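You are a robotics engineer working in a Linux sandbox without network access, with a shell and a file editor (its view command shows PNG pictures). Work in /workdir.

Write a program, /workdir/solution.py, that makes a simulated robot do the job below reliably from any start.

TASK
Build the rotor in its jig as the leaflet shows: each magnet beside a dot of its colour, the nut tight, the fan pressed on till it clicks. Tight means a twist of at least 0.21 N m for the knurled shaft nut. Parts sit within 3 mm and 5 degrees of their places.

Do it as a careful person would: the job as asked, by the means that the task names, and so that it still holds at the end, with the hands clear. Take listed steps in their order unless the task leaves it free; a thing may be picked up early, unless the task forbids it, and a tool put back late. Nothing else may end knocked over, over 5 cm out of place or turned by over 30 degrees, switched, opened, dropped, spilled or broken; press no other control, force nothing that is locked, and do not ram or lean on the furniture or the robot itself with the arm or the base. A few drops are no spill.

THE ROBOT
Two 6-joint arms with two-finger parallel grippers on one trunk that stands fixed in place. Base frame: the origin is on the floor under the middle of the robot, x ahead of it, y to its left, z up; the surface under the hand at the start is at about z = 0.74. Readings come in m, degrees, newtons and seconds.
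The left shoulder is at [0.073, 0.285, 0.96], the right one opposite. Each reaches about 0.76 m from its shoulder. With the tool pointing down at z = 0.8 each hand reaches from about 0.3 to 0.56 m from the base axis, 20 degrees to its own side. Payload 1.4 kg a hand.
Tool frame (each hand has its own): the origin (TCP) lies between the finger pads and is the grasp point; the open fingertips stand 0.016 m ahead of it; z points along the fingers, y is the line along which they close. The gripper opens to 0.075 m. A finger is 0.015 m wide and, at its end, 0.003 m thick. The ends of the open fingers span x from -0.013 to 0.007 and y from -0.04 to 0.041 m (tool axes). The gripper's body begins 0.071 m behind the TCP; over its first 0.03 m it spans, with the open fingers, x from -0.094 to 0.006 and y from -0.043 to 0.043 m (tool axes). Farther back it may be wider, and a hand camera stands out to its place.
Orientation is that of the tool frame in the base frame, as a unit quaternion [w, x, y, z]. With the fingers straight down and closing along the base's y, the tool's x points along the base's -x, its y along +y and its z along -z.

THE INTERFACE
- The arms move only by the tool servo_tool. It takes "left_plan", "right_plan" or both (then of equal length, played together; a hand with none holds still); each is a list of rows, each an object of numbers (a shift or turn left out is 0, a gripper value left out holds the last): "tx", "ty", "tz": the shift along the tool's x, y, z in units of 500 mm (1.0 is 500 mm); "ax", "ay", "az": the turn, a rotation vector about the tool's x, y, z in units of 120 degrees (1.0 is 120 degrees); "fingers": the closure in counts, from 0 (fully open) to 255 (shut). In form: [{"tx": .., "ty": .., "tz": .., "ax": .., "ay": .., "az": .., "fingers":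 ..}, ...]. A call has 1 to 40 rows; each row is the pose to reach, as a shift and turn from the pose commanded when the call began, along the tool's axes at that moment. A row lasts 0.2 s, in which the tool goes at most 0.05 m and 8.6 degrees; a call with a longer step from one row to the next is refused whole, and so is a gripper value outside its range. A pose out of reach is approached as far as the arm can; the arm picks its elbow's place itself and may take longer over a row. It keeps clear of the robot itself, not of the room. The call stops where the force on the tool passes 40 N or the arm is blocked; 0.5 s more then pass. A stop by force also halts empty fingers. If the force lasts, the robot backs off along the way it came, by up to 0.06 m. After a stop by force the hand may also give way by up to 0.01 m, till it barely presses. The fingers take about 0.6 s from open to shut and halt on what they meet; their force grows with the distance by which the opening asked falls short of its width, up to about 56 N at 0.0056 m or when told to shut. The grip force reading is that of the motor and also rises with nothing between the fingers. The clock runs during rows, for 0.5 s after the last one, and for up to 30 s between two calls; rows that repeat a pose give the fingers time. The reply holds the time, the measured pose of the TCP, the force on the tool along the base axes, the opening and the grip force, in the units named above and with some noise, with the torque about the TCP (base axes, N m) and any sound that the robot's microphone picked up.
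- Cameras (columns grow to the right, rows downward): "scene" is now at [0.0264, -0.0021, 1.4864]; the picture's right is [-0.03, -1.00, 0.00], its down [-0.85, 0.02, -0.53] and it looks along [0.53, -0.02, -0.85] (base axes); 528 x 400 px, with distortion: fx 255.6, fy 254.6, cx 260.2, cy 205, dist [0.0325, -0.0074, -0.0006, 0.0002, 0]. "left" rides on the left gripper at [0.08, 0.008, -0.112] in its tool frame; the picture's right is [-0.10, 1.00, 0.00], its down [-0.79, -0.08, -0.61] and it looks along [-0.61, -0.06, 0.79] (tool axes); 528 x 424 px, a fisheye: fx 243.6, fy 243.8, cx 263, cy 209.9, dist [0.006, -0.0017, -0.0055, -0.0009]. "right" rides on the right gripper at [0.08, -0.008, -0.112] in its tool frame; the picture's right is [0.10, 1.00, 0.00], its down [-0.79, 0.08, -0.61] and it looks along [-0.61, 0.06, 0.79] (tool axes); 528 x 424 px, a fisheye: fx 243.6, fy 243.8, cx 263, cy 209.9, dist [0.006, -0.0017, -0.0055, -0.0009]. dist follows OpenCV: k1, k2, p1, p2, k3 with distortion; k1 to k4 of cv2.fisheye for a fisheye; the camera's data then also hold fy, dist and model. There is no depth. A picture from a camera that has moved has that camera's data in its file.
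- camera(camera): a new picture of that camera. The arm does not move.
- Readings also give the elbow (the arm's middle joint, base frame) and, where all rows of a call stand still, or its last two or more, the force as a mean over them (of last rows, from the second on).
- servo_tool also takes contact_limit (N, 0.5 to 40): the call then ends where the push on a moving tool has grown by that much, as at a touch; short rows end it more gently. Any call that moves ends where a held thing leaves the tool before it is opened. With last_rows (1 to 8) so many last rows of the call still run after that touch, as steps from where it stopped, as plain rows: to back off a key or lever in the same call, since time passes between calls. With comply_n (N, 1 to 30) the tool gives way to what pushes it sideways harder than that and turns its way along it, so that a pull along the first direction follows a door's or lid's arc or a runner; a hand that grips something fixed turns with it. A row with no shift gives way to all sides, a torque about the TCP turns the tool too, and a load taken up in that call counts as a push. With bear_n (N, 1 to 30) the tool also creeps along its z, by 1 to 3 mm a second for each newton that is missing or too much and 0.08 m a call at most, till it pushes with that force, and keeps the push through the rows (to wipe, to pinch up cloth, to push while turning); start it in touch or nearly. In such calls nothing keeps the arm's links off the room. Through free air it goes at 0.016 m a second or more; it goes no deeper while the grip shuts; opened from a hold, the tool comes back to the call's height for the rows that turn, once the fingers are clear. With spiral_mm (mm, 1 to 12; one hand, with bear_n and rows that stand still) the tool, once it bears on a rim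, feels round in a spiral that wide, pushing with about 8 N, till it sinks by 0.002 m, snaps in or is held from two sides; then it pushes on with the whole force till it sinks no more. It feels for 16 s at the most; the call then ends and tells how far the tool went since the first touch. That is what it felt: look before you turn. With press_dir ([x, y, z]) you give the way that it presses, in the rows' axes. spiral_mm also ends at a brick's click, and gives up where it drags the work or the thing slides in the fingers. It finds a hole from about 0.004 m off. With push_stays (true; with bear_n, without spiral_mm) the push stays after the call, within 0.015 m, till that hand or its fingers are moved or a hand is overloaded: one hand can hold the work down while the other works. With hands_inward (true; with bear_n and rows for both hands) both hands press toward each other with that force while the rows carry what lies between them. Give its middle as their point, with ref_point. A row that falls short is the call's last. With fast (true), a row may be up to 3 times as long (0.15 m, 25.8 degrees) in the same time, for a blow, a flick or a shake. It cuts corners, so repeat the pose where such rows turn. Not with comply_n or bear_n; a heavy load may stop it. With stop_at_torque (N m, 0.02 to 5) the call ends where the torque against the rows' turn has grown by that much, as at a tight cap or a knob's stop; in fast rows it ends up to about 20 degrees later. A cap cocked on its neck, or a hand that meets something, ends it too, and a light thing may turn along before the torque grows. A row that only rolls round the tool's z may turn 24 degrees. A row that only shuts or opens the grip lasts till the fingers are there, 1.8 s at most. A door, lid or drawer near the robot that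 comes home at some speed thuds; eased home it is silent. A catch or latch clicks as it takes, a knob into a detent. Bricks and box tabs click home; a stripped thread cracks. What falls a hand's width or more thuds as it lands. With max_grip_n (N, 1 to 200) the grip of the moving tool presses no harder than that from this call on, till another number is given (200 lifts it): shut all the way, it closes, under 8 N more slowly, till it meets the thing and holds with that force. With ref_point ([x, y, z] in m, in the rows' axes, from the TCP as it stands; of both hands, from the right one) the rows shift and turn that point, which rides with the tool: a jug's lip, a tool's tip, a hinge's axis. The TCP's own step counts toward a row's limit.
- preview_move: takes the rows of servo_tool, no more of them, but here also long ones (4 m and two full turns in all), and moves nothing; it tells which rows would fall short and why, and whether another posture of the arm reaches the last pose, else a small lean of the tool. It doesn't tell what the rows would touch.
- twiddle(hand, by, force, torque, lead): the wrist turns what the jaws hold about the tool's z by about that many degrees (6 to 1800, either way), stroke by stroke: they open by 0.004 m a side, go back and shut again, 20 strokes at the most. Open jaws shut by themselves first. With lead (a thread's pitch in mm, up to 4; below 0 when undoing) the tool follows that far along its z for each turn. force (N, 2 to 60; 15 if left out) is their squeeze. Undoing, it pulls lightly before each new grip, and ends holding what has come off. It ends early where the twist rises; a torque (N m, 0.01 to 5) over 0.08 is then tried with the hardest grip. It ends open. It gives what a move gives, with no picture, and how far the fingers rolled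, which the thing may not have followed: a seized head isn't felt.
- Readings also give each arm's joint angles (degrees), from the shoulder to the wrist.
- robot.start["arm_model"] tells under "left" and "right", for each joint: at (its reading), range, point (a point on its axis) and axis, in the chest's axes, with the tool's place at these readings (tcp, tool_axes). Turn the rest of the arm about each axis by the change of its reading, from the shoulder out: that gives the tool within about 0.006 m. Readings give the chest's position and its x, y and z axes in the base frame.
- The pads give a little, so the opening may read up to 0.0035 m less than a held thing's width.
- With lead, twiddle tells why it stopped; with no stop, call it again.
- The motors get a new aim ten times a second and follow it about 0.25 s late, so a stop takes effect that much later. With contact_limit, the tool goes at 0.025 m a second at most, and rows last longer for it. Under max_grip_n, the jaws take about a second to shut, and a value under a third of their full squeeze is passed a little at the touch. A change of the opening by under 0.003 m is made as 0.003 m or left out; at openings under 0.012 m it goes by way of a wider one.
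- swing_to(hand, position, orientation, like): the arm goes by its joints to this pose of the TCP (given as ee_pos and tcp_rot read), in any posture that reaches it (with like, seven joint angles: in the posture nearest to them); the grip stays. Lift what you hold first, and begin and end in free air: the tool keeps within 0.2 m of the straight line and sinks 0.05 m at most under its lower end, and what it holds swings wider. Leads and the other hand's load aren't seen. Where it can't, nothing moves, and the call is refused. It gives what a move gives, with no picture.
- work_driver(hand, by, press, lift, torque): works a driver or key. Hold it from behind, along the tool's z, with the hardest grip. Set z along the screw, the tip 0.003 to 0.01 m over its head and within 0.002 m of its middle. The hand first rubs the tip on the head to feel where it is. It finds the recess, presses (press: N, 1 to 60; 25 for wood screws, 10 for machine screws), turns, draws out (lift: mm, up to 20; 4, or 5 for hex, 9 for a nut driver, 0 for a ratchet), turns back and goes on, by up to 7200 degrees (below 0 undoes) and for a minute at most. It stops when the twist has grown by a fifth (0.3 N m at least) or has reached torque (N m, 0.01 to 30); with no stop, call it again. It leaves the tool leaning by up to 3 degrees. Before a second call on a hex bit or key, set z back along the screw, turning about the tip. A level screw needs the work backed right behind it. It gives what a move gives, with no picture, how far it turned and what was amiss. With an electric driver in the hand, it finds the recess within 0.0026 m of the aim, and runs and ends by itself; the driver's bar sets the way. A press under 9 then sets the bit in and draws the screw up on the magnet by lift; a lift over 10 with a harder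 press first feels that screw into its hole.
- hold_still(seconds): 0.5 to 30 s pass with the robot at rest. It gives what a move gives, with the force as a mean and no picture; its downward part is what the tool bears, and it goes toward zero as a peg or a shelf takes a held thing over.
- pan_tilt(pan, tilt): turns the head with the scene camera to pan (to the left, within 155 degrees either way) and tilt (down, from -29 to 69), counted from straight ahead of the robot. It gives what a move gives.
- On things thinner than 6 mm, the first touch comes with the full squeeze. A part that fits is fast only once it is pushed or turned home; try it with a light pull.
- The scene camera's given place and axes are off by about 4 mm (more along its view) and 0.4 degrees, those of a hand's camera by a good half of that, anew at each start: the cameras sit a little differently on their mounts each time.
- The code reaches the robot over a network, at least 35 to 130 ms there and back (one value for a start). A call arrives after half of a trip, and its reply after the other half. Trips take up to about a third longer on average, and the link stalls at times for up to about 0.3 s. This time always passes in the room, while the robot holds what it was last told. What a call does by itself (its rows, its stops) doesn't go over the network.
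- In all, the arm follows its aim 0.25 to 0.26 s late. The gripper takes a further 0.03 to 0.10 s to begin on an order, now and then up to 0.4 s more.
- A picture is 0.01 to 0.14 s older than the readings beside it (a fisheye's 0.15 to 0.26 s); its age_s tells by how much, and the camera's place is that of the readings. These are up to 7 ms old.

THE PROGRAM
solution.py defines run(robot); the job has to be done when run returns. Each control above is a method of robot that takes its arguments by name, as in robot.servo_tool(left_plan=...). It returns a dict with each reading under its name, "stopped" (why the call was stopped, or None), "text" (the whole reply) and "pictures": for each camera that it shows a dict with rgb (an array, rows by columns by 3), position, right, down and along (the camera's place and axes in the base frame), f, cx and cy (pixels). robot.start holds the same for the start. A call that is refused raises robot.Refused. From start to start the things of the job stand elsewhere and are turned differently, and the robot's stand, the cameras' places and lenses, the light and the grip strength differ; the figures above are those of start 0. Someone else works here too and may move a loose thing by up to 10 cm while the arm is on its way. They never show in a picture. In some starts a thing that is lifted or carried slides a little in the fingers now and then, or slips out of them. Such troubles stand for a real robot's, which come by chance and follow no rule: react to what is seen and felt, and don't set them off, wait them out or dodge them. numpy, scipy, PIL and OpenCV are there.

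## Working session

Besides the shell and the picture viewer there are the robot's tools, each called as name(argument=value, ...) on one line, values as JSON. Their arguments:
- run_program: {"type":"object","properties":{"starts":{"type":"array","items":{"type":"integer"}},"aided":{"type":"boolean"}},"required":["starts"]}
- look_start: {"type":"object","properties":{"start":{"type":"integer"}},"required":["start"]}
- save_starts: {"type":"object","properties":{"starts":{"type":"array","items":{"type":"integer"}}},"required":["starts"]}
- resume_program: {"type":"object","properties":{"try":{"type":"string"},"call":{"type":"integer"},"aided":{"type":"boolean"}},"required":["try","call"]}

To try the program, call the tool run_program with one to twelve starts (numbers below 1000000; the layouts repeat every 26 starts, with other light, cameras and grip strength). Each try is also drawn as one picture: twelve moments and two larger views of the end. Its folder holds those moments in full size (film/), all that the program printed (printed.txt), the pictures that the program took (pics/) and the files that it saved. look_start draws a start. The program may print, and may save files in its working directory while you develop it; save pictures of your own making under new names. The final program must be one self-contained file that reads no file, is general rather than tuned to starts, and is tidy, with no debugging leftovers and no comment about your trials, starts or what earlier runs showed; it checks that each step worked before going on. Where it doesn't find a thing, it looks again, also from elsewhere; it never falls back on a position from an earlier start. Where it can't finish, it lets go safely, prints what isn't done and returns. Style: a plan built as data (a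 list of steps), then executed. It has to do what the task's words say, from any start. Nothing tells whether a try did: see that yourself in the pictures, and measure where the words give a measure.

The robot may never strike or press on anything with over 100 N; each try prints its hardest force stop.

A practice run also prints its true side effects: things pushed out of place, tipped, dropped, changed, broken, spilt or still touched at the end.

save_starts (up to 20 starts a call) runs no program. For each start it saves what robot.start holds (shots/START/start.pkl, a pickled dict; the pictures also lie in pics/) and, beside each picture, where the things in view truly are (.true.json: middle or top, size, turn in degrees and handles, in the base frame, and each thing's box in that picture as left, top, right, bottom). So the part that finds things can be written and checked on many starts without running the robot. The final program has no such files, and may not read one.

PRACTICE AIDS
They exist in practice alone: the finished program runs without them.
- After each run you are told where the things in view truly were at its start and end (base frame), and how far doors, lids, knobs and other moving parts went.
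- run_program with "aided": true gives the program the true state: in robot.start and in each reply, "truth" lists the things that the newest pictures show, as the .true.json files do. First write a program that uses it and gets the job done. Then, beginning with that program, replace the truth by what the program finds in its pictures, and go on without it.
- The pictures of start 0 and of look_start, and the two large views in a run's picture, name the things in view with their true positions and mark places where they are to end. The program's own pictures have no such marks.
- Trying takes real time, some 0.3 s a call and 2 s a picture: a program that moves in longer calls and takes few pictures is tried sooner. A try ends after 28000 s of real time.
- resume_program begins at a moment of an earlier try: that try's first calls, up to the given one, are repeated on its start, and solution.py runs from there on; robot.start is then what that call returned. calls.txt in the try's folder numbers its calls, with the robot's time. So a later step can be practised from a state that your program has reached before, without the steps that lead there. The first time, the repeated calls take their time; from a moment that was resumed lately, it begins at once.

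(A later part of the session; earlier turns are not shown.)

```bash
cd /workdir && ls && wc -l src/*.py && cat build.sh && cat src/a_geom.py
```

```text
__pycache__
anf.py
anf2.py
anf3.py
anf4.py
anf5.py
anf6.py
build.sh
cal1.pkl
cal1.py
cal2.pkl
cal2.py
cal3.py
cam.py
dev.py
devtail.py
fitdims.py
hid.py
kin.py
kin2.py
lib0.py
mont.py
pics
plot.py
prof.py
reach.py
runs
shots
solution.py
src
start0
t1.py
t2.py
t3.py
t4.py
t5.py
t6.py
t7.py
t8.py
tab.py
truth.py
v
vis.py
x1.py
x2.py
  290 src/a_geom.py
  133 src/b_vision.py
  213 src/c_world.py
  115 src/d_find.py
  110 src/e_arm.py
  126 src/f_plan.py
  148 src/g_job.py
 1135 total
#!/bin/sh
cd /workdir; cat src/*.py devtail.py "$@" > solution.py; python3 -m py_compile solution.py && wc -l solution.py
import time
from collections import namedtuple

import cv2
import numpy as np
from scipy.optimize import linear_sum_assignment
from scipy.spatial import ConvexHull
from scipy.spatial.transform import Rotation
from scipy.stats import siegelslopes

MM = 0.001
DEG = np.pi / 180
TABLE = 0.74
UP = np.array([0.0, 0.0, 1.0])
HANDS = ("left", "right")


# ---------------------------------------------------------------- poses

def unit(v):
    return v / (np.linalg.norm(v, axis=-1, keepdims=True) + 1e-12)


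def wrap(angle):
    return (angle + np.pi) % (2 * np.pi) - np.pi


def turn(vector):
    return Rotation.from_rotvec(vector).as_matrix()


def pose(position, rotation=None):
    out = np.eye(4)
    out[:3, 3] = position
    if rotation is not None:
        out[:3, :3] = rotation
    return out


def upright(x, y, z, yaw=0.0):
    return pose([x, y, z], turn(UP * yaw))


def inverse(T):
    return pose(-T[:3, 3] @ T[:3, :3], T[:3, :3].T)


def carry(T, points):
    return points @ T[:3, :3].T + T[:3, 3]


def nudged(T, step):
    """T shifted by step[:3] and turned about its own origin by step[3:], in the outer axes."""
    return pose(T[:3, 3] + step[:3], turn(step[3:]) @ T[:3, :3])


def shifted(T, shift):
    out = T.copy()
    out[..., :3, 3] += shift
    return out


def gap(T, goal):
    """The step with which nudged() takes T to goal."""
    return np.r_[goal[:3, 3] - T[:3, 3], Rotation.from_matrix(goal[:3, :3] @ T[:3, :3].T).as_rotvec()]


def swung(T, centre, angle):
    """T turned about the vertical through centre."""
    R = turn(UP * angle)
    return pose(centre + R @ (T[:3, 3] - centre), R @ T[:3, :3])


def yaw_of(T):
    return np.arctan2(T[1, 0] - T[0, 1], T[0, 0] + T[1, 1])


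def tilt_of(T):
    return np.arccos(np.clip(T[2, 2], -1, 1))


def pointing(heading, pitch, roll=0.0):
    """Tool axes: the fingers swung up from straight down by pitch, toward heading."""
    return Rotation.from_euler("ZYZ", [heading, np.pi - pitch, roll]).as_matrix()


# ---------------------------------------------------------------- the arms' geometry

SHOULDER = {"left": np.array([0.06, 0.3, 0.96]), "right": np.array([0.06, -0.3, 0.96])}
SIDE = {"left": 1, "right": -1}
SHOULDER_OUT, UPPER_ARM, FOREARM, ELBOW_SET = 0.02, 0.264, 0.245, 0.06
WRIST, HAND, CRANK = 0.074, 0.1663, 0.044
JOINT_RANGE = DEG * np.array([[-148, 148], [-88, 118], [2, 175], [-88, 88], [2, 178], [-118, 118]])
MOUNT = {"left": pose([0.0795, 0.0078, -0.1117], turn([-0.4962, -0.5476, 1.6017])),
         "right": pose([0.0795, -0.0078, -0.1126], turn([-0.5334, -0.4835, 1.4152]))}


def forward(hand, q):
    """The tool's pose at the joint angles q, with each joint's axis and a point on it."""
    R, p = np.eye(3), SHOULDER[hand]
    links = [((0, 0, 1), (SHOULDER_OUT, 0, 0), 0), ((0, 1, 0), (0, 0, UPPER_ARM), 0),
             ((0, 1, 0), (FOREARM, 0, ELBOW_SET), np.pi / 2), ((0, 1, 0), (WRIST, 0, 0), 0),
             ((0, 0, -1), (0, 0, 0), np.pi / 2), ((1, 0, 0), (HAND, 0, -CRANK), 0)]
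    axes, points = [], []
    for angle, (axis, link, zero) in zip(q, links):
        axes.append(R @ axis)
        points.append(p)
        R = R @ cv2.Rodrigues(np.array(axis, float) * (angle - zero))[0]
        p = p + R @ link
    return pose(p, R @ np.array([[0, 0, 1], [0, 1, 0], [-1, 0, 0]])), np.array(axes), np.array(points)


def joints_for(hand, T):
    """The joint angles for a tool pose or an array of them, and by how much the arm could stretch farther."""
    x, y, z, tcp = np.moveaxis(T[..., :3, :], (-1, -2), (0, 1))
    w = tcp - HAND * z - CRANK * x
    w = [w[i] - SHOULDER[hand][i] for i in range(3)]
    q1 = np.arctan2(w[1], w[0])
    c, s = np.cos(q1), np.sin(q1)
    dip = np.arctan2(-z[2], z[0] * c + z[1] * s)
    q5 = np.pi / 2 - np.arcsin(np.clip(z[1] * c - z[0] * s, -1, 1))
    under = -np.array([np.sin(dip) * c, np.sin(dip) * s, np.cos(dip)])
    out, high = np.hypot(w[0], w[1]) - SHOULDER_OUT - WRIST * np.cos(dip), w[2] + WRIST * np.sin(dip)
    fore, span = np.hypot(FOREARM, ELBOW_SET), np.hypot(out, high)
    bend = np.arccos(np.clip((span ** 2 - UPPER_ARM ** 2 - fore ** 2) / (2 * UPPER_ARM * fore), -1, 1))
    q2 = np.arctan2(out, high) - np.arctan2(fore * np.sin(bend), UPPER_ARM + fore * np.cos(bend))
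    q3 = bend + np.arctan2(ELBOW_SET, FOREARM)
    q6 = np.arctan2(-(y * under).sum(0), (x * under).sum(0))
    return np.stack([q1, q2, q3, dip + np.pi / 2 - q2 - q3, q5, q6], -1), UPPER_ARM + fore - span


def ease_of_reach(hand, T):
    """Room to the nearest limit of the arm, in mm of stretch or degrees of a joint."""
    q, slack = joints_for(hand, T)
    return np.minimum(slack / MM, np.minimum(q - JOINT_RANGE[:, 0], JOINT_RANGE[:, 1] - q).min(-1) / DEG)


# ---------------------------------------------------------------- shapes, given in mm

COLOURS = {
    "table": (42, 80, 60), "plate": (58, 60, 62), "plate side": (24, 28, 28), "brass": (142, 114, 42),
    "brass side": (62, 52, 14), "white": (215, 210, 200), "hole": (14, 14, 12), "ivory": (192, 184, 166),
    "ivory side": (145, 142, 124), "red": (165, 44, 42), "blue": (48, 76, 160), "iron": (88, 90, 96),
    "iron side": (22, 36, 31), "steel": (115, 119, 122), "steel side": (22, 38, 31), "orange": (175, 70, 30),
    "thread": (98, 103, 106), "chrome": (28, 56, 42), "finger": (50, 48, 46), "purple": (90, 70, 92),
    "brass hole": (34, 22, 2),
}
COLOUR_INDEX = {name: i for i, name in enumerate(COLOURS)}


def dotted(a, b, step):
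    """Points along the line from a to b, with its direction at each."""
    n = int(np.linalg.norm(b - a) / step + 0.6)
    return np.c_[a + np.outer(np.arange(1, n + 1) / (n + 1), b - a), np.tile(unit(b - a), (n, 1))]


class Drum:
    """An upright cylinder; without a side colour it is a painted disc."""

    def __init__(self, radius, low, high, top, side=None, at=(0, 0), outline=True):
        self.radius, self.low, self.high = radius * MM, low * MM, high * MM
        self.at, self.paint, self.outline = np.array(at) * MM, side is None, outline
        self.top, self.side = COLOUR_INDEX[top], COLOUR_INDEX[side or top]
        self.middle = np.r_[self.at, (self.low + self.high) / 2]
        self.bound = np.hypot(self.radius, (self.high - self.low) / 2)

    def hit(self, eye, rays):
        a, b = (self.low - eye[2]) / (rays[:, 2] + 1e-12), (self.high - eye[2]) / (rays[:, 2] + 1e-12)
        o, flat = eye[:2] - self.at, (rays[:, :2] ** 2).sum(1) + 1e-12
        middle = -(rays[:, :2] @ o) / flat
        square = middle ** 2 - (o @ o - self.radius ** 2) / flat
        half = np.sqrt(np.maximum(square, 0))
        near = np.maximum(np.minimum(a, b), middle - half)
        met = (square > 0) & (near > 0) & (near < np.minimum(np.maximum(a, b), middle + half))
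        return np.where(met, near, np.inf), np.where(b > middle - half, np.where(b < a, self.top, self.side), self.side)

    def edges(self, eye, step):
        a = np.linspace(0, 2 * np.pi, max(8, int(2 * np.pi * self.radius / step)), endpoint=False)
        rim = self.at + self.radius * np.c_[np.cos(a), np.sin(a)]
        found = [np.c_[rim, 0 * a + z, -np.sin(a), np.cos(a), 0 * a]
                 for z in ([self.high] if self.paint else [self.low, self.high])]
        if not self.paint:
            o = eye[:2] - self.at
            spread = np.arccos(min(1.0, self.radius / np.linalg.norm(o)))
            for angle in np.arctan2(o[1], o[0]) + np.array([spread, -spread]):
                xy = self.at + self.radius * np.array([np.cos(angle), np.sin(angle)])
                found.append(dotted(np.r_[xy, self.low], np.r_[xy, self.high], step))
        return np.vstack(found)

    def distance(self, points):
        out = np.linalg.norm(points[:, :2] - self.at, axis=1) - self.radius
        over = np.maximum(self.low - points[:, 2], points[:, 2] - self.high)
        return np.hypot(np.maximum(out, 0), np.maximum(over, 0)) + np.minimum(np.maximum(out, over), 0)


class Block:
    """The convex body between two quadrangles; without a side colour it is a painted patch."""

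    def __init__(self, corners, top, side=None, outline=True):
        self.corners, self.paint, self.outline = np.array(corners) * MM, side is None, outline
        planes = ConvexHull(self.corners).equations
        self.planes = planes[np.unique(planes.round(6) + 0.0, axis=0, return_index=True)[1]]
        self.colour = np.where(self.planes[:, 2] > 0.9, COLOUR_INDEX[top], COLOUR_INDEX[side or top])
        self.middle = self.corners.mean(0)
        self.bound = np.linalg.norm(self.corners - self.middle, axis=1).max()

    def hit(self, eye, rays):
        slope = rays @ self.planes[:, :3].T + 1e-12
        t = -(self.planes[:, :3] @ eye + self.planes[:, 3]) / slope
        entering = np.where(slope < 0, t, -np.inf)
        near = entering.max(1)
        met = (near > 0) & (near < np.where(slope > 0, t, np.inf).min(1))
        return np.where(met, near, np.inf), self.colour[entering.argmax(1)]

    def edges(self, eye, step):
        pairs = [(4 + i, 4 + (i + 1) % 4) for i in range(4)]
        if not self.paint:
            pairs += [(i, (i + 1) % 4) for i in range(4)] + [(i, i + 4) for i in range(4)]
        return np.vstack([dotted(self.corners[a], self.corners[b], step) for a, b in pairs])

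    def distance(self, points):
        return (points @ self.planes[:, :3].T + self.planes[:, 3]).max(1)


def box(half, low, high, top, side=None, at=(0, 0), yaw=0.0, outline=True):
    plan = np.array([(1, 1), (-1, 1), (-1, -1), (1, -1)]) * half @ turn(UP * yaw)[:2, :2].T + at
    return Block([(*xy, z) for z in (low, high) for xy in plan], top, side, outline)


def disc(radius, z, colour, at=(0, 0)):
    return Drum(radius, z, z + 0.02, colour, at=at)


def patch(half, z, colour, at, yaw=0.0):
    return box(half, z, z + 0.04, colour, at=at, yaw=yaw)


def polar(radius, angle):
    return radius * np.array([np.cos(angle), np.sin(angle)])


# ---------------------------------------------------------------- the things; a white mark lies on a thing's -x

SLOT_RADIUS, DOT_RADIUS = 20.7, 12.6
SLOTS = [np.pi + k * np.pi / 3 for k in range(6)]
POCKETS = [(x, y) for y in (-24, 24) for x in (-47, 0, 47)]
POCKET_FLOOR = 5 * MM


def core_shapes(dots):
    shapes = [Drum(28, 0, 32, "iron", "iron side"), disc(6.4, 32, "hole"), patch((1.7, 4), 32, "white", (-7.3, 0))]
    for angle, colour in zip(SLOTS, dots):
        shapes += [patch((2.85, 8.55), 32, "hole", polar(SLOT_RADIUS, angle), angle),
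                   disc(3.5, 32, colour, polar(DOT_RADIUS, angle))]
    return shapes


def finger_shapes(side):
    """A finger whose pad lies in y = 0, as slices of (z, front x, back x, thickness)."""
    slices = [(15.6, 5.9, -3.7, 2.8), (7.5, 6.5, -12, 4), (-4.5, 7, -20.7, 5.2), (-18.5, 7.6, -29.3, 8.4),
              (-32.5, 8.2, -46, 14), (-46.5, 8.8, -64, 19), (-60, 10, -94, 27)]
    rings = [[(front, 0, z), (front, side * thick, z), (back, side * thick * 0.6, z), (back, 0, z)]
             for z, front, back, thick in slices]
    return [Block(rings[i + 1] + rings[i], "finger", "finger", outline=i < 4) for i in range(len(rings) - 1)]


SHAPES = {
    "jig": [box((49.8, 60), 0, 10.6, "plate", "plate side"), Drum(21.5, 10.6, 37.5, "brass", "brass side"),
            disc(6.2, 37.5, "brass hole"), patch((7.8, 2.2), 37.5, "white", (-13.2, 0)),
            patch((4.75, 40.7), 10.6, "white", (-37.1, 0))],
    "stand": [box((35, 35), 0, 6.5, "ivory", "ivory side"), Drum(15.7, 6.5, 28, "ivory", "ivory side"),
              disc(6.5, 28, "hole")],
    "holder": [box((72, 42), 0, 4.5, "ivory", "ivory side")]
    + [box((11, 5.5), 4.5, 15, "ivory", "ivory side", at, outline=False) for at in POCKETS],
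    "shaft": [Drum(27, 32, 36.5, "brass", "brass side"), Drum(6, 0, 32, "chrome", "chrome", outline=False),
              Drum(6, 36.5, 73, "brass", "brass", outline=False), Drum(6, 73, 96, "thread", "thread"),
              Drum(4.8, 96, 114, "thread", "chrome"), patch((9.8, 2.05), 36.5, "white", (-16.6, 0))],
    "core": core_shapes(["red", "blue"] * 3),
    "red": [box((2.5, 8), 0, 32, "red", "red")],
    "blue": [box((2.5, 8), 0, 32, "blue", "blue")],
    "ring": [Drum(27, 0, 3.7, "brass", "brass side"), Drum(14, 3.7, 13, "brass", "brass side"), disc(6.6, 13, "brass hole")],
    "nut": [Drum(14, 0, 12, "steel", "steel side"), disc(6.2, 12, "hole")],
    "fan": [Drum(27, 0, 15, "orange", "orange")],
    "leaflet": [Block([(x + lean, y, z) for lean, z in ((-8, 0), (145, 255))
                       for x, y in ((0, -210), (0, 210), (10, 210), (10, -210))], "white", "white", outline=False)],
}
FINGERS = {side: finger_shapes(side) for side in (1, -1)}
PALM = [box((54, 46), -95, -55, "finger", "finger", (-42, 0), outline=False),
        Drum(32, -220, -95, "finger", "finger", (-44, 0), outline=False)]
CAMERA_ARM = [box((12, 16), -130, -106, "finger", "finger", (88, 0)), box((44, 7), -126, -114, "finger", "finger", (32, 0))]
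```

```bash
cd /workdir && cat src/b_vision.py src/c_world.py
```

```text
# ---------------------------------------------------------------- pictures

def features(rgb):
    """Log brightness and two log colour ratios, whose steps don't depend on gain or cast."""
    mix = np.float32([[0.25, 1, 0.4], [0.35, -1, 0.4], [0.15, 0, -0.8]])
    return np.log(np.asarray(rgb, np.float32) + 14) @ mix


PALETTE = features(list(COLOURS.values()))


class Picture:
    def __init__(self, data):
        self.rgb = np.asarray(data["rgb"], np.float32)
        self.f, self.scale = data["f"], np.array([data["f"], data.get("fy", data["f"])])
        self.centre, self.dist = np.array([data["cx"], data["cy"]]), np.array(data["dist"], float)
        self.fisheye = data["model"] == "fisheye"
        axes = np.array([data["right"], data["down"], data["along"]], float).T
        self.told = pose(data["position"], Rotation.from_matrix(axes).as_matrix())

    def pixels(self, v):
        """Where directions, given in the camera's axes, fall in the picture."""
        k, x, y, z = self.dist, v[..., 0], v[..., 1], v[..., 2]
        if self.fisheye:
            r = np.hypot(x, y) + 1e-12
            t = np.arctan2(r, z)
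            t2 = np.minimum(t * t, 1.5)
            s = t * (1 + t2 * (k[0] + t2 * (k[1] + t2 * (k[2] + t2 * k[3])))) / r
            x, y = x * s, y * s
        else:
            x, y = x / np.maximum(z, 1e-3), y / np.maximum(z, 1e-3)
            r2 = np.minimum(x * x + y * y, 3.0)
            s = 1 + r2 * (k[0] + r2 * (k[1] + r2 * k[4]))
            x, y = (x * s + 2 * k[2] * x * y + k[3] * (r2 + 2 * x * x),
                    y * s + k[2] * (r2 + 2 * y * y) + 2 * k[3] * x * y)
        return np.stack([x, y], -1) * self.scale + self.centre

    def directions(self, uv):
        n = (np.asarray(uv, float).reshape(-1, 1, 2) - self.centre) / self.scale
        undo = cv2.fisheye.undistortPoints if self.fisheye else cv2.undistortPoints
        n = undo(n, np.eye(3), self.dist)[:, 0]
        return unit(np.c_[n, np.ones(len(n))])

    def holds(self, uv):
        inside = ((uv > 4) & (uv < np.array(self.rgb.shape[1::-1]) - 5)).all(-1)
        return inside & (np.linalg.norm(uv - self.centre, axis=-1) < (1.03 * self.f if self.fisheye else np.inf))

    def sample(self, v, image=None):
        uv = self.pixels(v).astype(np.float32)
        return cv2.remap(self.rgb if image is None else image, uv[..., 0], uv[..., 1], cv2.INTER_LINEAR,
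                         borderMode=cv2.BORDER_REPLICATE)


def cast(scene, eye, rays):
    """Depth, colour and owner of what each ray meets in a scene of (shapes, pose) bodies."""
    depth, colour, owner = np.full(len(rays), np.inf), np.zeros(len(rays), int), np.full(len(rays), -1)
    for k, (shapes, T) in enumerate(scene):
        o, d = (eye - T[:3, 3]) @ T[:3, :3], rays @ T[:3, :3]
        for shape in shapes:
            to = shape.middle - o
            near = np.flatnonzero(to @ to - (d @ to) ** 2 < shape.bound ** 2)
            if len(near):
                t, c = shape.hit(o, d[near])
                first = t < depth[near]
                depth[near[first]], colour[near[first]], owner[near[first]] = t[first], c[first], k
    return depth, colour, owner


class Outline:
    """Points on the edges that a camera should see, with the colour step expected across each."""

    def __init__(self, scene, picture, camera, bodies, spacing=3.5):
        self.picture, self.camera, eye = picture, camera, camera[:3, 3]
        found = [np.zeros((0, 7))]
        for k in bodies:
            shapes, T = scene[k]
            local = (eye - T[:3, 3]) @ T[:3, :3]
            step = np.linalg.norm(local - shapes[0].middle) * spacing / picture.f
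            e = np.vstack([shape.edges(local, step) for shape in shapes if shape.outline])
            found.append(np.c_[carry(T, e[:, :3]), e[:, 3:] @ T[:3, :3].T, np.full(len(e), k)])
        e = np.vstack(found)
        e = e[picture.holds(picture.pixels((e[:, :3] - eye) @ camera[:3, :3])) & (e[:, 2] > TABLE + 1.5 * MM)]
        distance = np.linalg.norm(e[:, :3] - eye, axis=1)
        ray = (e[:, :3] - eye) / distance[:, None]
        normal = unit(np.cross(ray, e[:, 3:6]))
        beside = [unit(ray + s * normal / picture.f) for s in (-1, 0, 1)]
        depth, colour, _ = (a.reshape(3, -1) for a in cast(scene, eye, np.vstack(beside)))
        step = PALETTE[colour[2]] - PALETTE[colour[0]]
        shown = (depth[1] > distance - 1.2 * MM) & (depth.min(0) > distance - 12 * MM)
        keep = shown & (np.linalg.norm(step, axis=1) > 0.2)
        self.point, self.body, self.step = e[keep, :3], e[keep, 6].astype(int), step[keep]
        self.ray, self.normal, self.distance = ray[keep], normal[keep], distance[keep]

    def likeness(self, change):
        """How well colour changes, one row of them for each point, resemble the expected steps."""
        size = np.linalg.norm(self.step, axis=1)[:, None]
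        way = (self.step / size)[:, None]
        along = (change * way).sum(-1)
        return np.clip((along - 0.7 * np.linalg.norm(change - along[..., None] * way, axis=-1)) / size, 0, None)

    def measure(self, reach):
        """For each point the offset in pixels to the best edge within reach, and that edge's quality."""
        s = np.arange(-reach - 2, reach + 2.01, 0.5)
        rays = self.ray[:, None] + self.normal[:, None] * (s / self.picture.f)[:, None]
        rgb = self.picture.sample(rays @ self.camera[:3, :3])
        F = features(rgb)
        like = self.likeness(F[:, 4:] - F[:, :-4])
        peak = (like[:, 1:-1] >= like[:, :-2]) & (like[:, 1:-1] > like[:, 2:])
        merit = peak * np.minimum(like[:, 1:-1], 0.6) * np.exp(-0.5 * (s[3:-3] / reach) ** 2)
        row, at = np.arange(len(rgb))[:, None], merit.argmax(1)[:, None] + 3
        level = (rgb * unit(rgb[row, at + 3] - rgb[row, at - 3])).sum(-1)
        slope, window = np.gradient(level, axis=1), np.arange(-2, 3)
        at = np.clip(at - 2 + slope[row, at + window].argmax(1)[:, None], 2, len(s) - 3)
        weight = np.maximum(slope[row, at + window] - 0.3 * slope[row, at], 0) + 1e-6
        return (weight * s[at + window]).sum(1) / weight.sum(1), merit.max(1)

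    def scores(self, moves, blur):
        """The mean likeness of the outline after each of several rigid moves in the room."""
        image = cv2.GaussianBlur(features(self.picture.rgb), (0, 0), blur)
        across = self.normal * (self.distance * (0.4 + 1.1 * blur) / self.picture.f)[:, None]
        out = []
        for chunk in np.array_split(moves, len(moves) // 500 + 1):
            M = inverse(self.camera) @ chunk
            a, b = (self.picture.sample(np.tensordot(p, M[:, :3, :3], (1, 2)) + M[:, :3, 3], image)
                    for p in (self.point - across, self.point + across))
            out.append(np.minimum(self.likeness(b - a), 0.4).mean(0))
        return np.concatenate(out) / 0.4

    def lever(self, centre):
        """Pixels by which the points move across their edges per step of a body turning about centre."""
        return np.c_[self.normal, np.cross(self.point - centre, self.normal)] * (self.picture.f / self.distance)[:, None]


# ---------------------------------------------------------------- what is known about the room

def spread(x, y, z, tip_x, tip_y, yaw):
    """Standard deviations of a pose, given in mm and degrees."""
    return np.r_[np.array([x, y, z]) * MM, np.array([tip_x, tip_y, yaw]) * DEG]


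PLAY = DEG * np.array([0.1, 0.1, 0.12, 0.15, 0.15, 0.15])
CREEP = spread(0.05, 0.05, 0, 0, 0, 0.1)
FAIR_SHARE = 0.45


class Thing:
    """A rigid thing, whose pose is counted from the base or from the hand that holds it."""

    def __init__(self, kind, states):
        self.kind, self.shapes, self.states = kind, SHAPES[kind], states
        self.base, self.hand = np.eye(4), None


class World:
    """A Kalman filter over the errors of the joints and cameras and over the poses of all things."""

    def __init__(self):
        self.mean, self.cover, self.things = np.zeros(0), np.zeros((0, 0)), []
        self.offset = {hand: self.allot([2 * DEG] * 6) for hand in HANDS}
        self.sag = {hand: self.allot([0, 3 * DEG, 3 * DEG, 3 * DEG, 0, 0] + np.full(6, 1e-4)) for hand in HANDS}
        self.play = {hand: self.allot(PLAY) for hand in HANDS}
        self.mount = {hand: self.allot(spread(2, 1.5, 2.5, 0.2, 0.2, 0.2)) for hand in HANDS}
        self.head = self.allot(spread(3, 3, 4, 0.4, 0.4, 0.4))
        self.joints, self.width = {}, {}

    def allot(self, sigma):
        first = len(self.mean)
        self.mean = np.r_[self.mean, np.zeros(6)]
        self.cover = np.pad(self.cover, (0, 6))
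        self.cover[first:, first:] = np.diag(np.square(sigma))
        return slice(first, first + 6)

    def add(self, kind, T, sigma):
        self.things.append(Thing(kind, self.allot(sigma)))
        self.things[-1].base = T
        return self.things[-1]

    def put(self, thing, T, sigma, hand=None, about=None):
        """Forget where a thing was: it is now at T, and rides with hand if one is named."""
        thing.hand, thing.base = hand, inverse(self.tool(hand)) @ T if hand else T
        self.mean[thing.states], self.cover[thing.states], self.cover[:, thing.states] = 0, 0, 0
        self.doubt(thing, sigma, about)

    def doubt(self, thing, sigma, about=None):
        """Allow for an unknown move of a thing, along and about the axes of the pose about."""
        if about is not None and thing.hand:
            about = inverse(self.tool(thing.hand)) @ about
        about = pose(thing.base[:3, 3]) if about is None else about
        root = np.kron(np.eye(2), about[:3, :3])
        root[:3, 3:] = np.cross(about[:3, :3].T, thing.base[:3, 3] - about[:3, 3]).T
        self.cover[thing.states, thing.states] += root * np.square(sigma) @ root.T

    def loosen(self, states, sigma):
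        self.cover[states, states] += np.diag(np.square(sigma))

    def note(self, hand, reading):
        """Take in a new reading of the tool's pose; the play of a joint is forgotten as it turns."""
        q = joints_for(hand, reading)[0]
        travel = np.abs(q - self.joints.get(hand, q))
        kept = np.exp(-(travel + 0.3 * travel.mean()) / (8 * DEG))
        play = self.play[hand]
        self.mean[play] *= kept
        self.cover[play] *= kept[:, None]
        self.cover[:, play] *= kept
        self.loosen(play, PLAY * np.sqrt(1 - kept ** 2))
        self.joints[hand] = q

    def slope(self, hand, q):
        """How the true joint angles exceed the read ones, per unit of each state."""
        T, axes, points = forward(hand, q)
        weight = np.cross(carry(T, np.array([-0.044, 0, -0.11])) - points, -UP)
        out = np.zeros((6, len(self.mean)))
        out[:, self.offset[hand]] = out[:, self.play[hand]] = np.eye(6)
        out[:, self.sag[hand]] = np.diag((weight * axes).sum(1))
        return out

    def reading_for(self, hand, T):
        """The pose that the arm reads when its tool truly is at T."""
        q = joints_for(hand, T)[0]
        return forward(hand, q - self.slope(hand, q) @ self.mean)[0]

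    def place(self, hand, base, states, x):
        """The pose of something at the states x, and its steps per unit of each state."""
        T, J, axes = base if states is None else nudged(base, x[states]), np.zeros((6, len(x))), np.eye(3)
        if hand:
            slope = self.slope(hand, self.joints[hand])
            tool, joint_axes, points = forward(hand, self.joints[hand] + slope @ x)
            T, axes = tool @ T, tool[:3, :3]
            J = np.c_[np.cross(joint_axes, T[:3, 3] - points), joint_axes].T @ slope
        if states is not None:
            J[:, states] = np.kron(np.eye(2), axes)
        return T, J

    def tool(self, hand):
        return self.place(hand, np.eye(4), None, self.mean)[0]

    def pose(self, thing):
        return self.place(thing.hand, thing.base, thing.states, self.mean)[0]

    def camera(self, name, picture, x):
        if name == "scene":
            return self.place(None, picture.told, self.head, x)
        return self.place(name, MOUNT[name], self.mount[name], x)

    def bodies(self, x):
        """Shapes, pose and steps of all things, and then of each hand's two fingers and palm."""
        out = [(thing.shapes, *self.place(thing.hand, thing.base, thing.states, x)) for thing in self.things]
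        for hand in HANDS:
            for shapes, side in ((FINGERS[1], 1), (FINGERS[-1], -1), (PALM, 0)):
                out.append((shapes, *self.place(hand, pose([0, side * self.width[hand] / 2, 0]), None, x)))
        return out

    def scene(self):
        return [body[:2] for body in self.bodies(self.mean)]

    def standing(self, *but):
        return [(thing.shapes, thing.base) for thing in self.things if not thing.hand and thing not in but]

    def view(self, name, picture):
        return View(picture, self.camera(name, picture, self.mean)[0])

    def outline(self, name, picture, chosen, x):
        """The outline of the chosen bodies, and the pixels by which it moves per unit of each state."""
        bodies, (camera, steps) = self.bodies(x), self.camera(name, picture, x)
        outline = Outline([body[:2] for body in bodies], picture, camera, chosen)
        J = -outline.lever(camera[:3, 3]) @ steps
        for k in chosen:
            mine = outline.body == k
            J[mine] += outline.lever(bodies[k][1][:3, 3])[mine] @ bodies[k][2]
        return outline, J

    def search(self, name, picture, chosen, x, cover):
        """Draw likely states at random, ever nearer the best so far, till the outline lies on edges."""
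        outline, J = self.outline(name, picture, chosen, x)
        if len(J) < 12:
            return x
        values, vectors = np.linalg.eigh(cover)
        root = vectors * np.sqrt(np.maximum(values, 0))
        _, pixels, ways = np.linalg.svd(J @ root / np.sqrt(len(J)), full_matrices=False)
        root, pixels = root @ ways[:6].T, pixels[:6]
        width, random = 1.3 * pixels, np.random.default_rng(0)
        bodies, (camera, steps) = self.bodies(x), self.camera(name, picture, x)
        centre, own = bodies[chosen[0]][1][:3, 3], bodies[chosen[0]][2] * (len(chosen) == 1)
        relative = own - np.r_[steps[:3] + np.cross(steps[3:].T, centre - camera[:3, 3]).T, steps[3:]]
        best = np.zeros((1, 6))
        while width[0] > 1.2:
            draws = np.repeat(best, 3000 // len(best) if width[0] > 6 else 600 // len(best), 0)
            draws[1:] += random.normal(size=draws[1:].shape) * width / pixels
            step = draws @ (relative @ root).T
            pivot = camera[:3, 3] if len(chosen) > 1 else centre
            moves = np.tile(np.eye(4), (len(step), 1, 1))
            moves[:, :3, :3] = turn(step[:, 3:])
            moves[:, :3, 3] = step[:, :3] + np.cross(step[:, 3:], pivot - centre) + pivot - moves[:, :3, :3] @ pivot
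            score = outline.scores(moves, np.clip(width[0] / 5, 0.8, 3)) - 0.002 * (draws ** 2).sum(1)
            best, width = draws[np.argsort(-score)[:6]], np.minimum(width, width[0] / 3.5)
        return x + root @ best[0]

    def refine(self, name, picture, chosen, x, reaches):
        """Fit the states to the edges near the outline; gives them, their covariance and each body's share met."""
        prior = np.linalg.inv(self.cover)
        for reach in reaches:
            outline, J = self.outline(name, picture, chosen, x)
            if not len(J):
                return self.mean, self.cover, {}
            offset, quality = outline.measure(reach)
            count = np.bincount(outline.body)[outline.body]
            trust, step = (quality > 0.15) / (0.3 + count / 150), np.zeros(len(x))
            for scale in (1.0, 0.5, 0.25, 0.25):
                weight = trust / (1 + ((offset - J @ step) / (scale * reach)) ** 2)
                info = prior + J.T @ (J * weight[:, None])
                step = np.linalg.solve(info, J.T @ (weight * offset) + prior @ (self.mean - x))
            x = x + step
        met = (quality > 0.15) & (np.abs(offset - J @ step) < 0.9)
        shares = {k: met[outline.body == k].mean() for k in chosen if (outline.body == k).sum() >= 10}
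        return x, np.linalg.inv(info), shares

    def observe(self, name, picture, fingers=False):
        """Learn from a picture. Gives, for each thing in view, the share of its outline that was met."""
        if name != "scene":
            self.note(name, picture.told @ inverse(MOUNT[name]))
        for thing in self.things:
            self.loosen(thing.states, CREEP)
        eye = self.camera(name, picture, self.mean)[0][:3, 3]
        near = [k for k, thing in enumerate(self.things) if thing.kind != "leaflet"
                and np.linalg.norm(self.pose(thing)[:3, 3] - eye) < (1.5 if name == "scene" else 0.5)]
        steady = sorted((k for k in near if not self.things[k].hand), key=lambda k: self.things[k].kind != "jig")
        x = self.search(name, picture, steady, self.mean, self.cover) if len(steady) > 1 else self.mean
        for k in near:
            own = np.zeros_like(self.cover)
            states = self.things[k].states
            own[states, states] = self.cover[states, states]
            if np.trace(own[states, states][:3, :3]) > (0.8 * MM) ** 2 or self.things[k].hand:
                x = self.search(name, picture, [k], x, own)
        if fingers:
            first = len(self.things) + 3 * HANDS.index(name)
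            near += [first, first + 1]
        x, cover, shares = self.refine(name, picture, near, x, (8, 5, 3, 2) if fingers else (4, 3, 2))
        good = [k for k in shares if shares[k] > FAIR_SHARE]
        if len(good) < len(shares):
            x, cover, _ = self.refine(name, picture, good, x, (2,))
        self.mean, self.cover = x, (cover + cover.T) / 2
        for thing in self.things:
            thing.base, self.mean[thing.states] = nudged(thing.base, x[thing.states]), 0
        return {self.things[k]: share for k, share in shares.items() if k < len(self.things)}
```

```bash
cd /workdir && cat src/d_find.py src/e_arm.py
```

```text
# ---------------------------------------------------------------- finding things in a picture

BENCH = np.array([[0.22, -0.58], [0.92, 0.58]])
LOOKS = {kind: (SHAPES[kind], [0]) for kind in ("jig", "stand", "fan", "ring", "nut")}
LOOKS["core"] = ([Drum(28, 0, 32, "iron", "iron side"), disc(24, 32, "plate"), disc(17, 32.1, "iron"),
                  disc(6.4, 32.2, "hole")], [0])
LOOKS["shaft"] = (SHAPES["shaft"][:-1], [0])
LOOKS["holder"] = (SHAPES["holder"] + [box((8, 2.5), 15, 37, "purple", "purple", at) for at in POCKETS],
                   DEG * np.arange(-174, 1, 6))


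class View:
    """A picture from a known place, with the spot on the bench that lies behind each pixel."""

    def __init__(self, picture, camera):
        self.picture, self.camera, self.eye = picture, camera, camera[:3, 3]
        uv = np.dstack(np.meshgrid(*map(np.arange, picture.rgb.shape[1::-1])))
        self.rays = (picture.directions(uv) @ camera[:3, :3].T).reshape(picture.rgb.shape)
        self.ground = self.level(self.rays, TABLE)
        self.bench = ((self.ground > BENCH[0]) & (self.ground < BENCH[1])).all(-1) & picture.holds(uv)
        self.colours = features(picture.rgb)
        green = self.bench & (self.colours[..., 1] < -0.25)
        self.colours -= np.median(self.colours[green], axis=0) if green.any() else PALETTE[0]

    def level(self, rays, z):
        return self.eye[:2] + rays[..., :2] * (z - self.eye[2]) / np.minimum(rays[..., 2:], -1e-6)

    def pixel(self, points):
        return self.picture.pixels((points - self.eye) @ self.camera[:3, :3])

    def window(self, shapes, T, margin):
        """The rows and columns that hold a body."""
        corners = np.array([s.middle + s.bound * way for s in shapes for way in np.r_[np.eye(3), -np.eye(3)]])
        uv = self.pixel(carry(T, corners))
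        low, high = np.maximum(uv.min(0) - margin, 0).astype(int), np.maximum(uv.max(0) + margin + 1, 0).astype(int)
        return slice(low[1], high[1]), slice(low[0], high[0])

    def render(self, scene, window):
        """The colours, less the bench's, and the owners that a scene would give in a window."""
        rays = self.rays[window]
        _, colour, owner = cast(scene, self.eye, rays.reshape(-1, 3))
        return (PALETTE - PALETTE[0])[colour].reshape(rays.shape), owner.reshape(rays.shape[:2])

    def blank(self, scene):
        """Paint over what is already explained."""
        hidden = self.render(scene, np.s_[:, :])[1] >= 0
        self.colours[(cv2.dilate(hidden.astype(np.uint8), np.ones((3, 3))) > 0) | ~self.bench] = 0

    def leaflet(self):
        """The leaflet's pose, from the lower edge of the largest bright patch."""
        bright = (self.bench & (self.colours[..., 0] > 0.45)).astype(np.uint8)
        _, labels, stats, _ = cv2.connectedComponentsWithStats(bright)
        sheet = labels == 1 + stats[1:, cv2.CC_STAT_AREA].argmax()
        columns = np.flatnonzero(sheet.any(0))
        x, y = self.ground[len(sheet) - 1 - sheet[::-1, columns].argmax(0), columns].T
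        slope, start = siegelslopes(x, y)
        ends = y[np.abs(start + slope * y - x) < 10 * MM]
        middle = (ends.min() + ends.max()) / 2
        return upright(start + slope * middle, middle, TABLE, -np.arctan(slope))

    def patches(self):
        """Middle and half size, in pixels, of each patch that isn't of the bench's colour."""
        odd = self.bench & (np.linalg.norm(cv2.blur(self.colours, (2, 2)) * [0.7, 1, 0.7], axis=-1) > 0.33)
        joined = cv2.morphologyEx(odd.astype(np.uint8), cv2.MORPH_CLOSE, np.ones((3, 3)))
        _, _, stats, _ = cv2.connectedComponentsWithStats(joined)
        return [(s[:2] + s[2:4] // 2, s[2:4] // 2) for s in stats[1:] if s[4] >= 12]

    def match(self, shapes, T, reach):
        """Slide the looks of a body over the picture; gives the best likeness and the pose there."""
        rows, columns = self.window(shapes, T, 3)
        template, owner = self.render([(shapes, T)], (rows, columns))
        if not (owner >= 0).any():
            return 0.0, T
        template = cv2.GaussianBlur(template, (0, 0), 0.8)
        mask = cv2.dilate((owner >= 0).astype(np.float32), np.ones((5, 5)))
        padded = np.pad(self.colours, ((reach[1],) * 2, (reach[0],) * 2, (0, 0)))
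        area = padded[rows.start:, columns.start:][:len(mask) + 2 * reach[1], :mask.shape[1] + 2 * reach[0]]
        own = (template ** 2).sum()
        energy = cv2.matchTemplate((area ** 2).sum(-1), mask, cv2.TM_CCORR)
        likeness = 2 * cv2.matchTemplate(area, template, cv2.TM_CCORR) / (own + energy)
        _, best, _, at = cv2.minMaxLoc(likeness)
        middle = carry(T, shapes[0].middle)
        ray = self.picture.directions(self.pixel(middle) + at - reach)[0] @ self.camera[:3, :3].T
        return best, shifted(T, np.r_[self.level(ray, middle[2]) - middle[:2], 0])

    def find(self, kinds):
        """The likeness and pose of one thing of each kind, no two of them in the same place."""
        places, fits = [], []
        for (u, v), half in self.patches():
            for k, kind in enumerate(kinds):
                shapes, yaws = LOOKS[kind]
                likeness, T = max((self.match(shapes, upright(*self.ground[v, u], TABLE, yaw), half + 6)
                                   for yaw in yaws), key=lambda fit: fit[0])
                at = self.pixel(carry(T, shapes[0].middle))
                place = next((i for i, other in enumerate(places) if np.linalg.norm(at - other) < 7), len(places))
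                places[place:place + 1] = [at]
                fits.append((likeness, k, place, T))
        table = {(k, place): (likeness, T) for likeness, k, place, T in sorted(fits, key=lambda fit: fit[0])}
        worth = [[table.get((k, place), [0])[0] for place in range(len(places) + len(kinds))] for k in range(len(kinds))]
        return {kinds[k]: table.get((k, place), (0, None)) for k, place in zip(*linear_sum_assignment(worth, True))}

    def choose(self, scenes, window):
        """For each of several scenes, how badly it explains the pixels on which they differ."""
        looks = np.array([cv2.GaussianBlur(self.render(scene, window)[0], (0, 0), 0.7) for scene in scenes])
        differ = looks.std(0).sum(-1) > 0.02
        error = self.colours[window][differ] - looks[:, differ]
        error -= np.median(error, axis=(0, 1))
        return np.minimum((error ** 2).sum(-1), 1.5).sum(1)

    def redness(self, points):
        """Above 0.4 on red paint and below -0.4 on blue."""
        rgb = self.picture.sample(((points - self.eye) @ self.camera[:3, :3])[None])[0] + 14
        return np.log(rgb[:, 0] / rgb[:, 2])


# ---------------------------------------------------------------- driving the arms

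OPEN = 75 * MM
FRICTION = DEG * np.array([0.05, 0.35, 0, 0.7, 0.6, 0.6])


class Rig:
    """The robot, with its latest readings and what has been learnt from them."""

    def __init__(self, robot):
        self.robot, self.world, self.state = robot, World(), {}
        self.take(robot.start)
        self.arms = {hand: Arm(self, hand) for hand in HANDS}

    def take(self, reply):
        self.state.update(reply)
        for hand in HANDS:
            self.world.note(hand, self.reading(hand))
            self.world.width[hand] = self.state[hand + "_width"]

    def reading(self, hand):
        w, x, y, z = self.state[hand + "_tcp_rot"]
        return pose(self.state[hand + "_ee_pos"], Rotation.from_quat([x, y, z, w]).as_matrix())

    def call(self, control, **arguments):
        reply = getattr(self.robot, control)(**arguments)
        self.take(reply)
        return reply

    def picture(self, camera):
        time.sleep(0.5)
        return Picture(self.robot.camera(camera=camera)["pictures"][camera])


class Arm:
    """Poses given to an arm are true ones; only its aim is counted as the readings are."""

    def __init__(self, rig, hand):
        self.rig, self.world, self.hand = rig, rig.world, hand
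        self.aim, self.aim_known, self.held = rig.reading(hand), False, None

    @property
    def tool(self):
        return self.world.tool(self.hand)

    @property
    def width(self):
        return self.world.width[self.hand]

    def send(self, aims, width=None, **options):
        """One call of servo_tool through the given aims."""
        rows = []
        for aim in aims:
            step = inverse(self.aim) @ aim
            values = np.r_[step[:3, 3] / 0.5, Rotation.from_matrix(step[:3, :3]).as_rotvec() / (120 * DEG)]
            rows.append(dict(zip(("tx", "ty", "tz", "ax", "ay", "az"), values.tolist())))
            if width is not None:
                rows[-1]["fingers"] = int(np.clip(round(255 * (1 - width / OPEN)), 0, 255))
        reply = self.rig.call("servo_tool", **{self.hand + "_plan": rows}, **options)
        self.aim = aims[-1]
        if reply["stopped"] or "bear_n" in options:
            self.aim, self.aim_known = self.rig.reading(self.hand), False
        return reply

    def grip(self, width, force=200):
        return self.send([self.aim], width, max_grip_n=force)

    def find_aim(self):
        """After a stop the robot's own aim is not known: set it anew, where the arm stands."""
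        if not self.aim_known:
            self.aim, self.aim_known = self.rig.reading(self.hand), True
            self.rig.call("swing_to", hand=self.hand, position=self.aim[:3, 3].tolist(),
                          orientation=self.rig.state[self.hand + "_tcp_rot"],
                          like=self.rig.state[self.hand + "_joint angles"])

    def aim_for(self, goal):
        """The aim that leaves the tool at goal, though friction makes each joint stop short."""
        q = joints_for(self.hand, self.world.reading_for(self.hand, goal))[0]
        return forward(self.hand, q + FRICTION * np.tanh((q - self.world.joints[self.hand]) / (0.5 * DEG)))[0]

    def line(self, goal, step=12 * MM, **options):
        whole = gap(self.aim, self.aim_for(goal))
        count = int(max(np.linalg.norm(whole[:3]) / step, np.linalg.norm(whole[3:]) / (5 * DEG))) + 1
        return self.send([nudged(self.aim, whole * (i + 1) / count) for i in range(count)], **options)

    def travel(self, goal):
        """Go through free air, round whatever stands in the way."""
        self.find_aim()
        points = np.vstack([finger_cloud(self.width), BODY_CLOUD])
        if self.held:
            points = np.vstack([points, carry(self.held.base, cloud(self.held.shapes, 8 * MM))])
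        for corner in route(self.hand, self.tool, goal, points, self.world.standing()):
            aims = between(self.hand, self.aim, self.aim_for(corner), 35 * MM, 7.5 * DEG)
            for part in np.array_split(aims, len(aims) // 16 + 1):
                self.send(list(part))

    def settle(self, goal, point, within, tries=10):
        """Bring the tool to goal, so that a point given in its axes is within (across, up, tilt) of its place."""
        for _ in range(tries):
            tool = self.tool
            miss, twist = carry(goal, point) - carry(tool, point), gap(tool, goal)[3:]
            if (np.array([np.linalg.norm(miss[:2]), abs(miss[2]), np.linalg.norm(twist)]) < within).all():
                return True
            if np.linalg.norm(twist) > within[2]:
                self.line(goal)
            else:
                self.send([shifted(self.aim, 0.6 * miss)])
        return False
```

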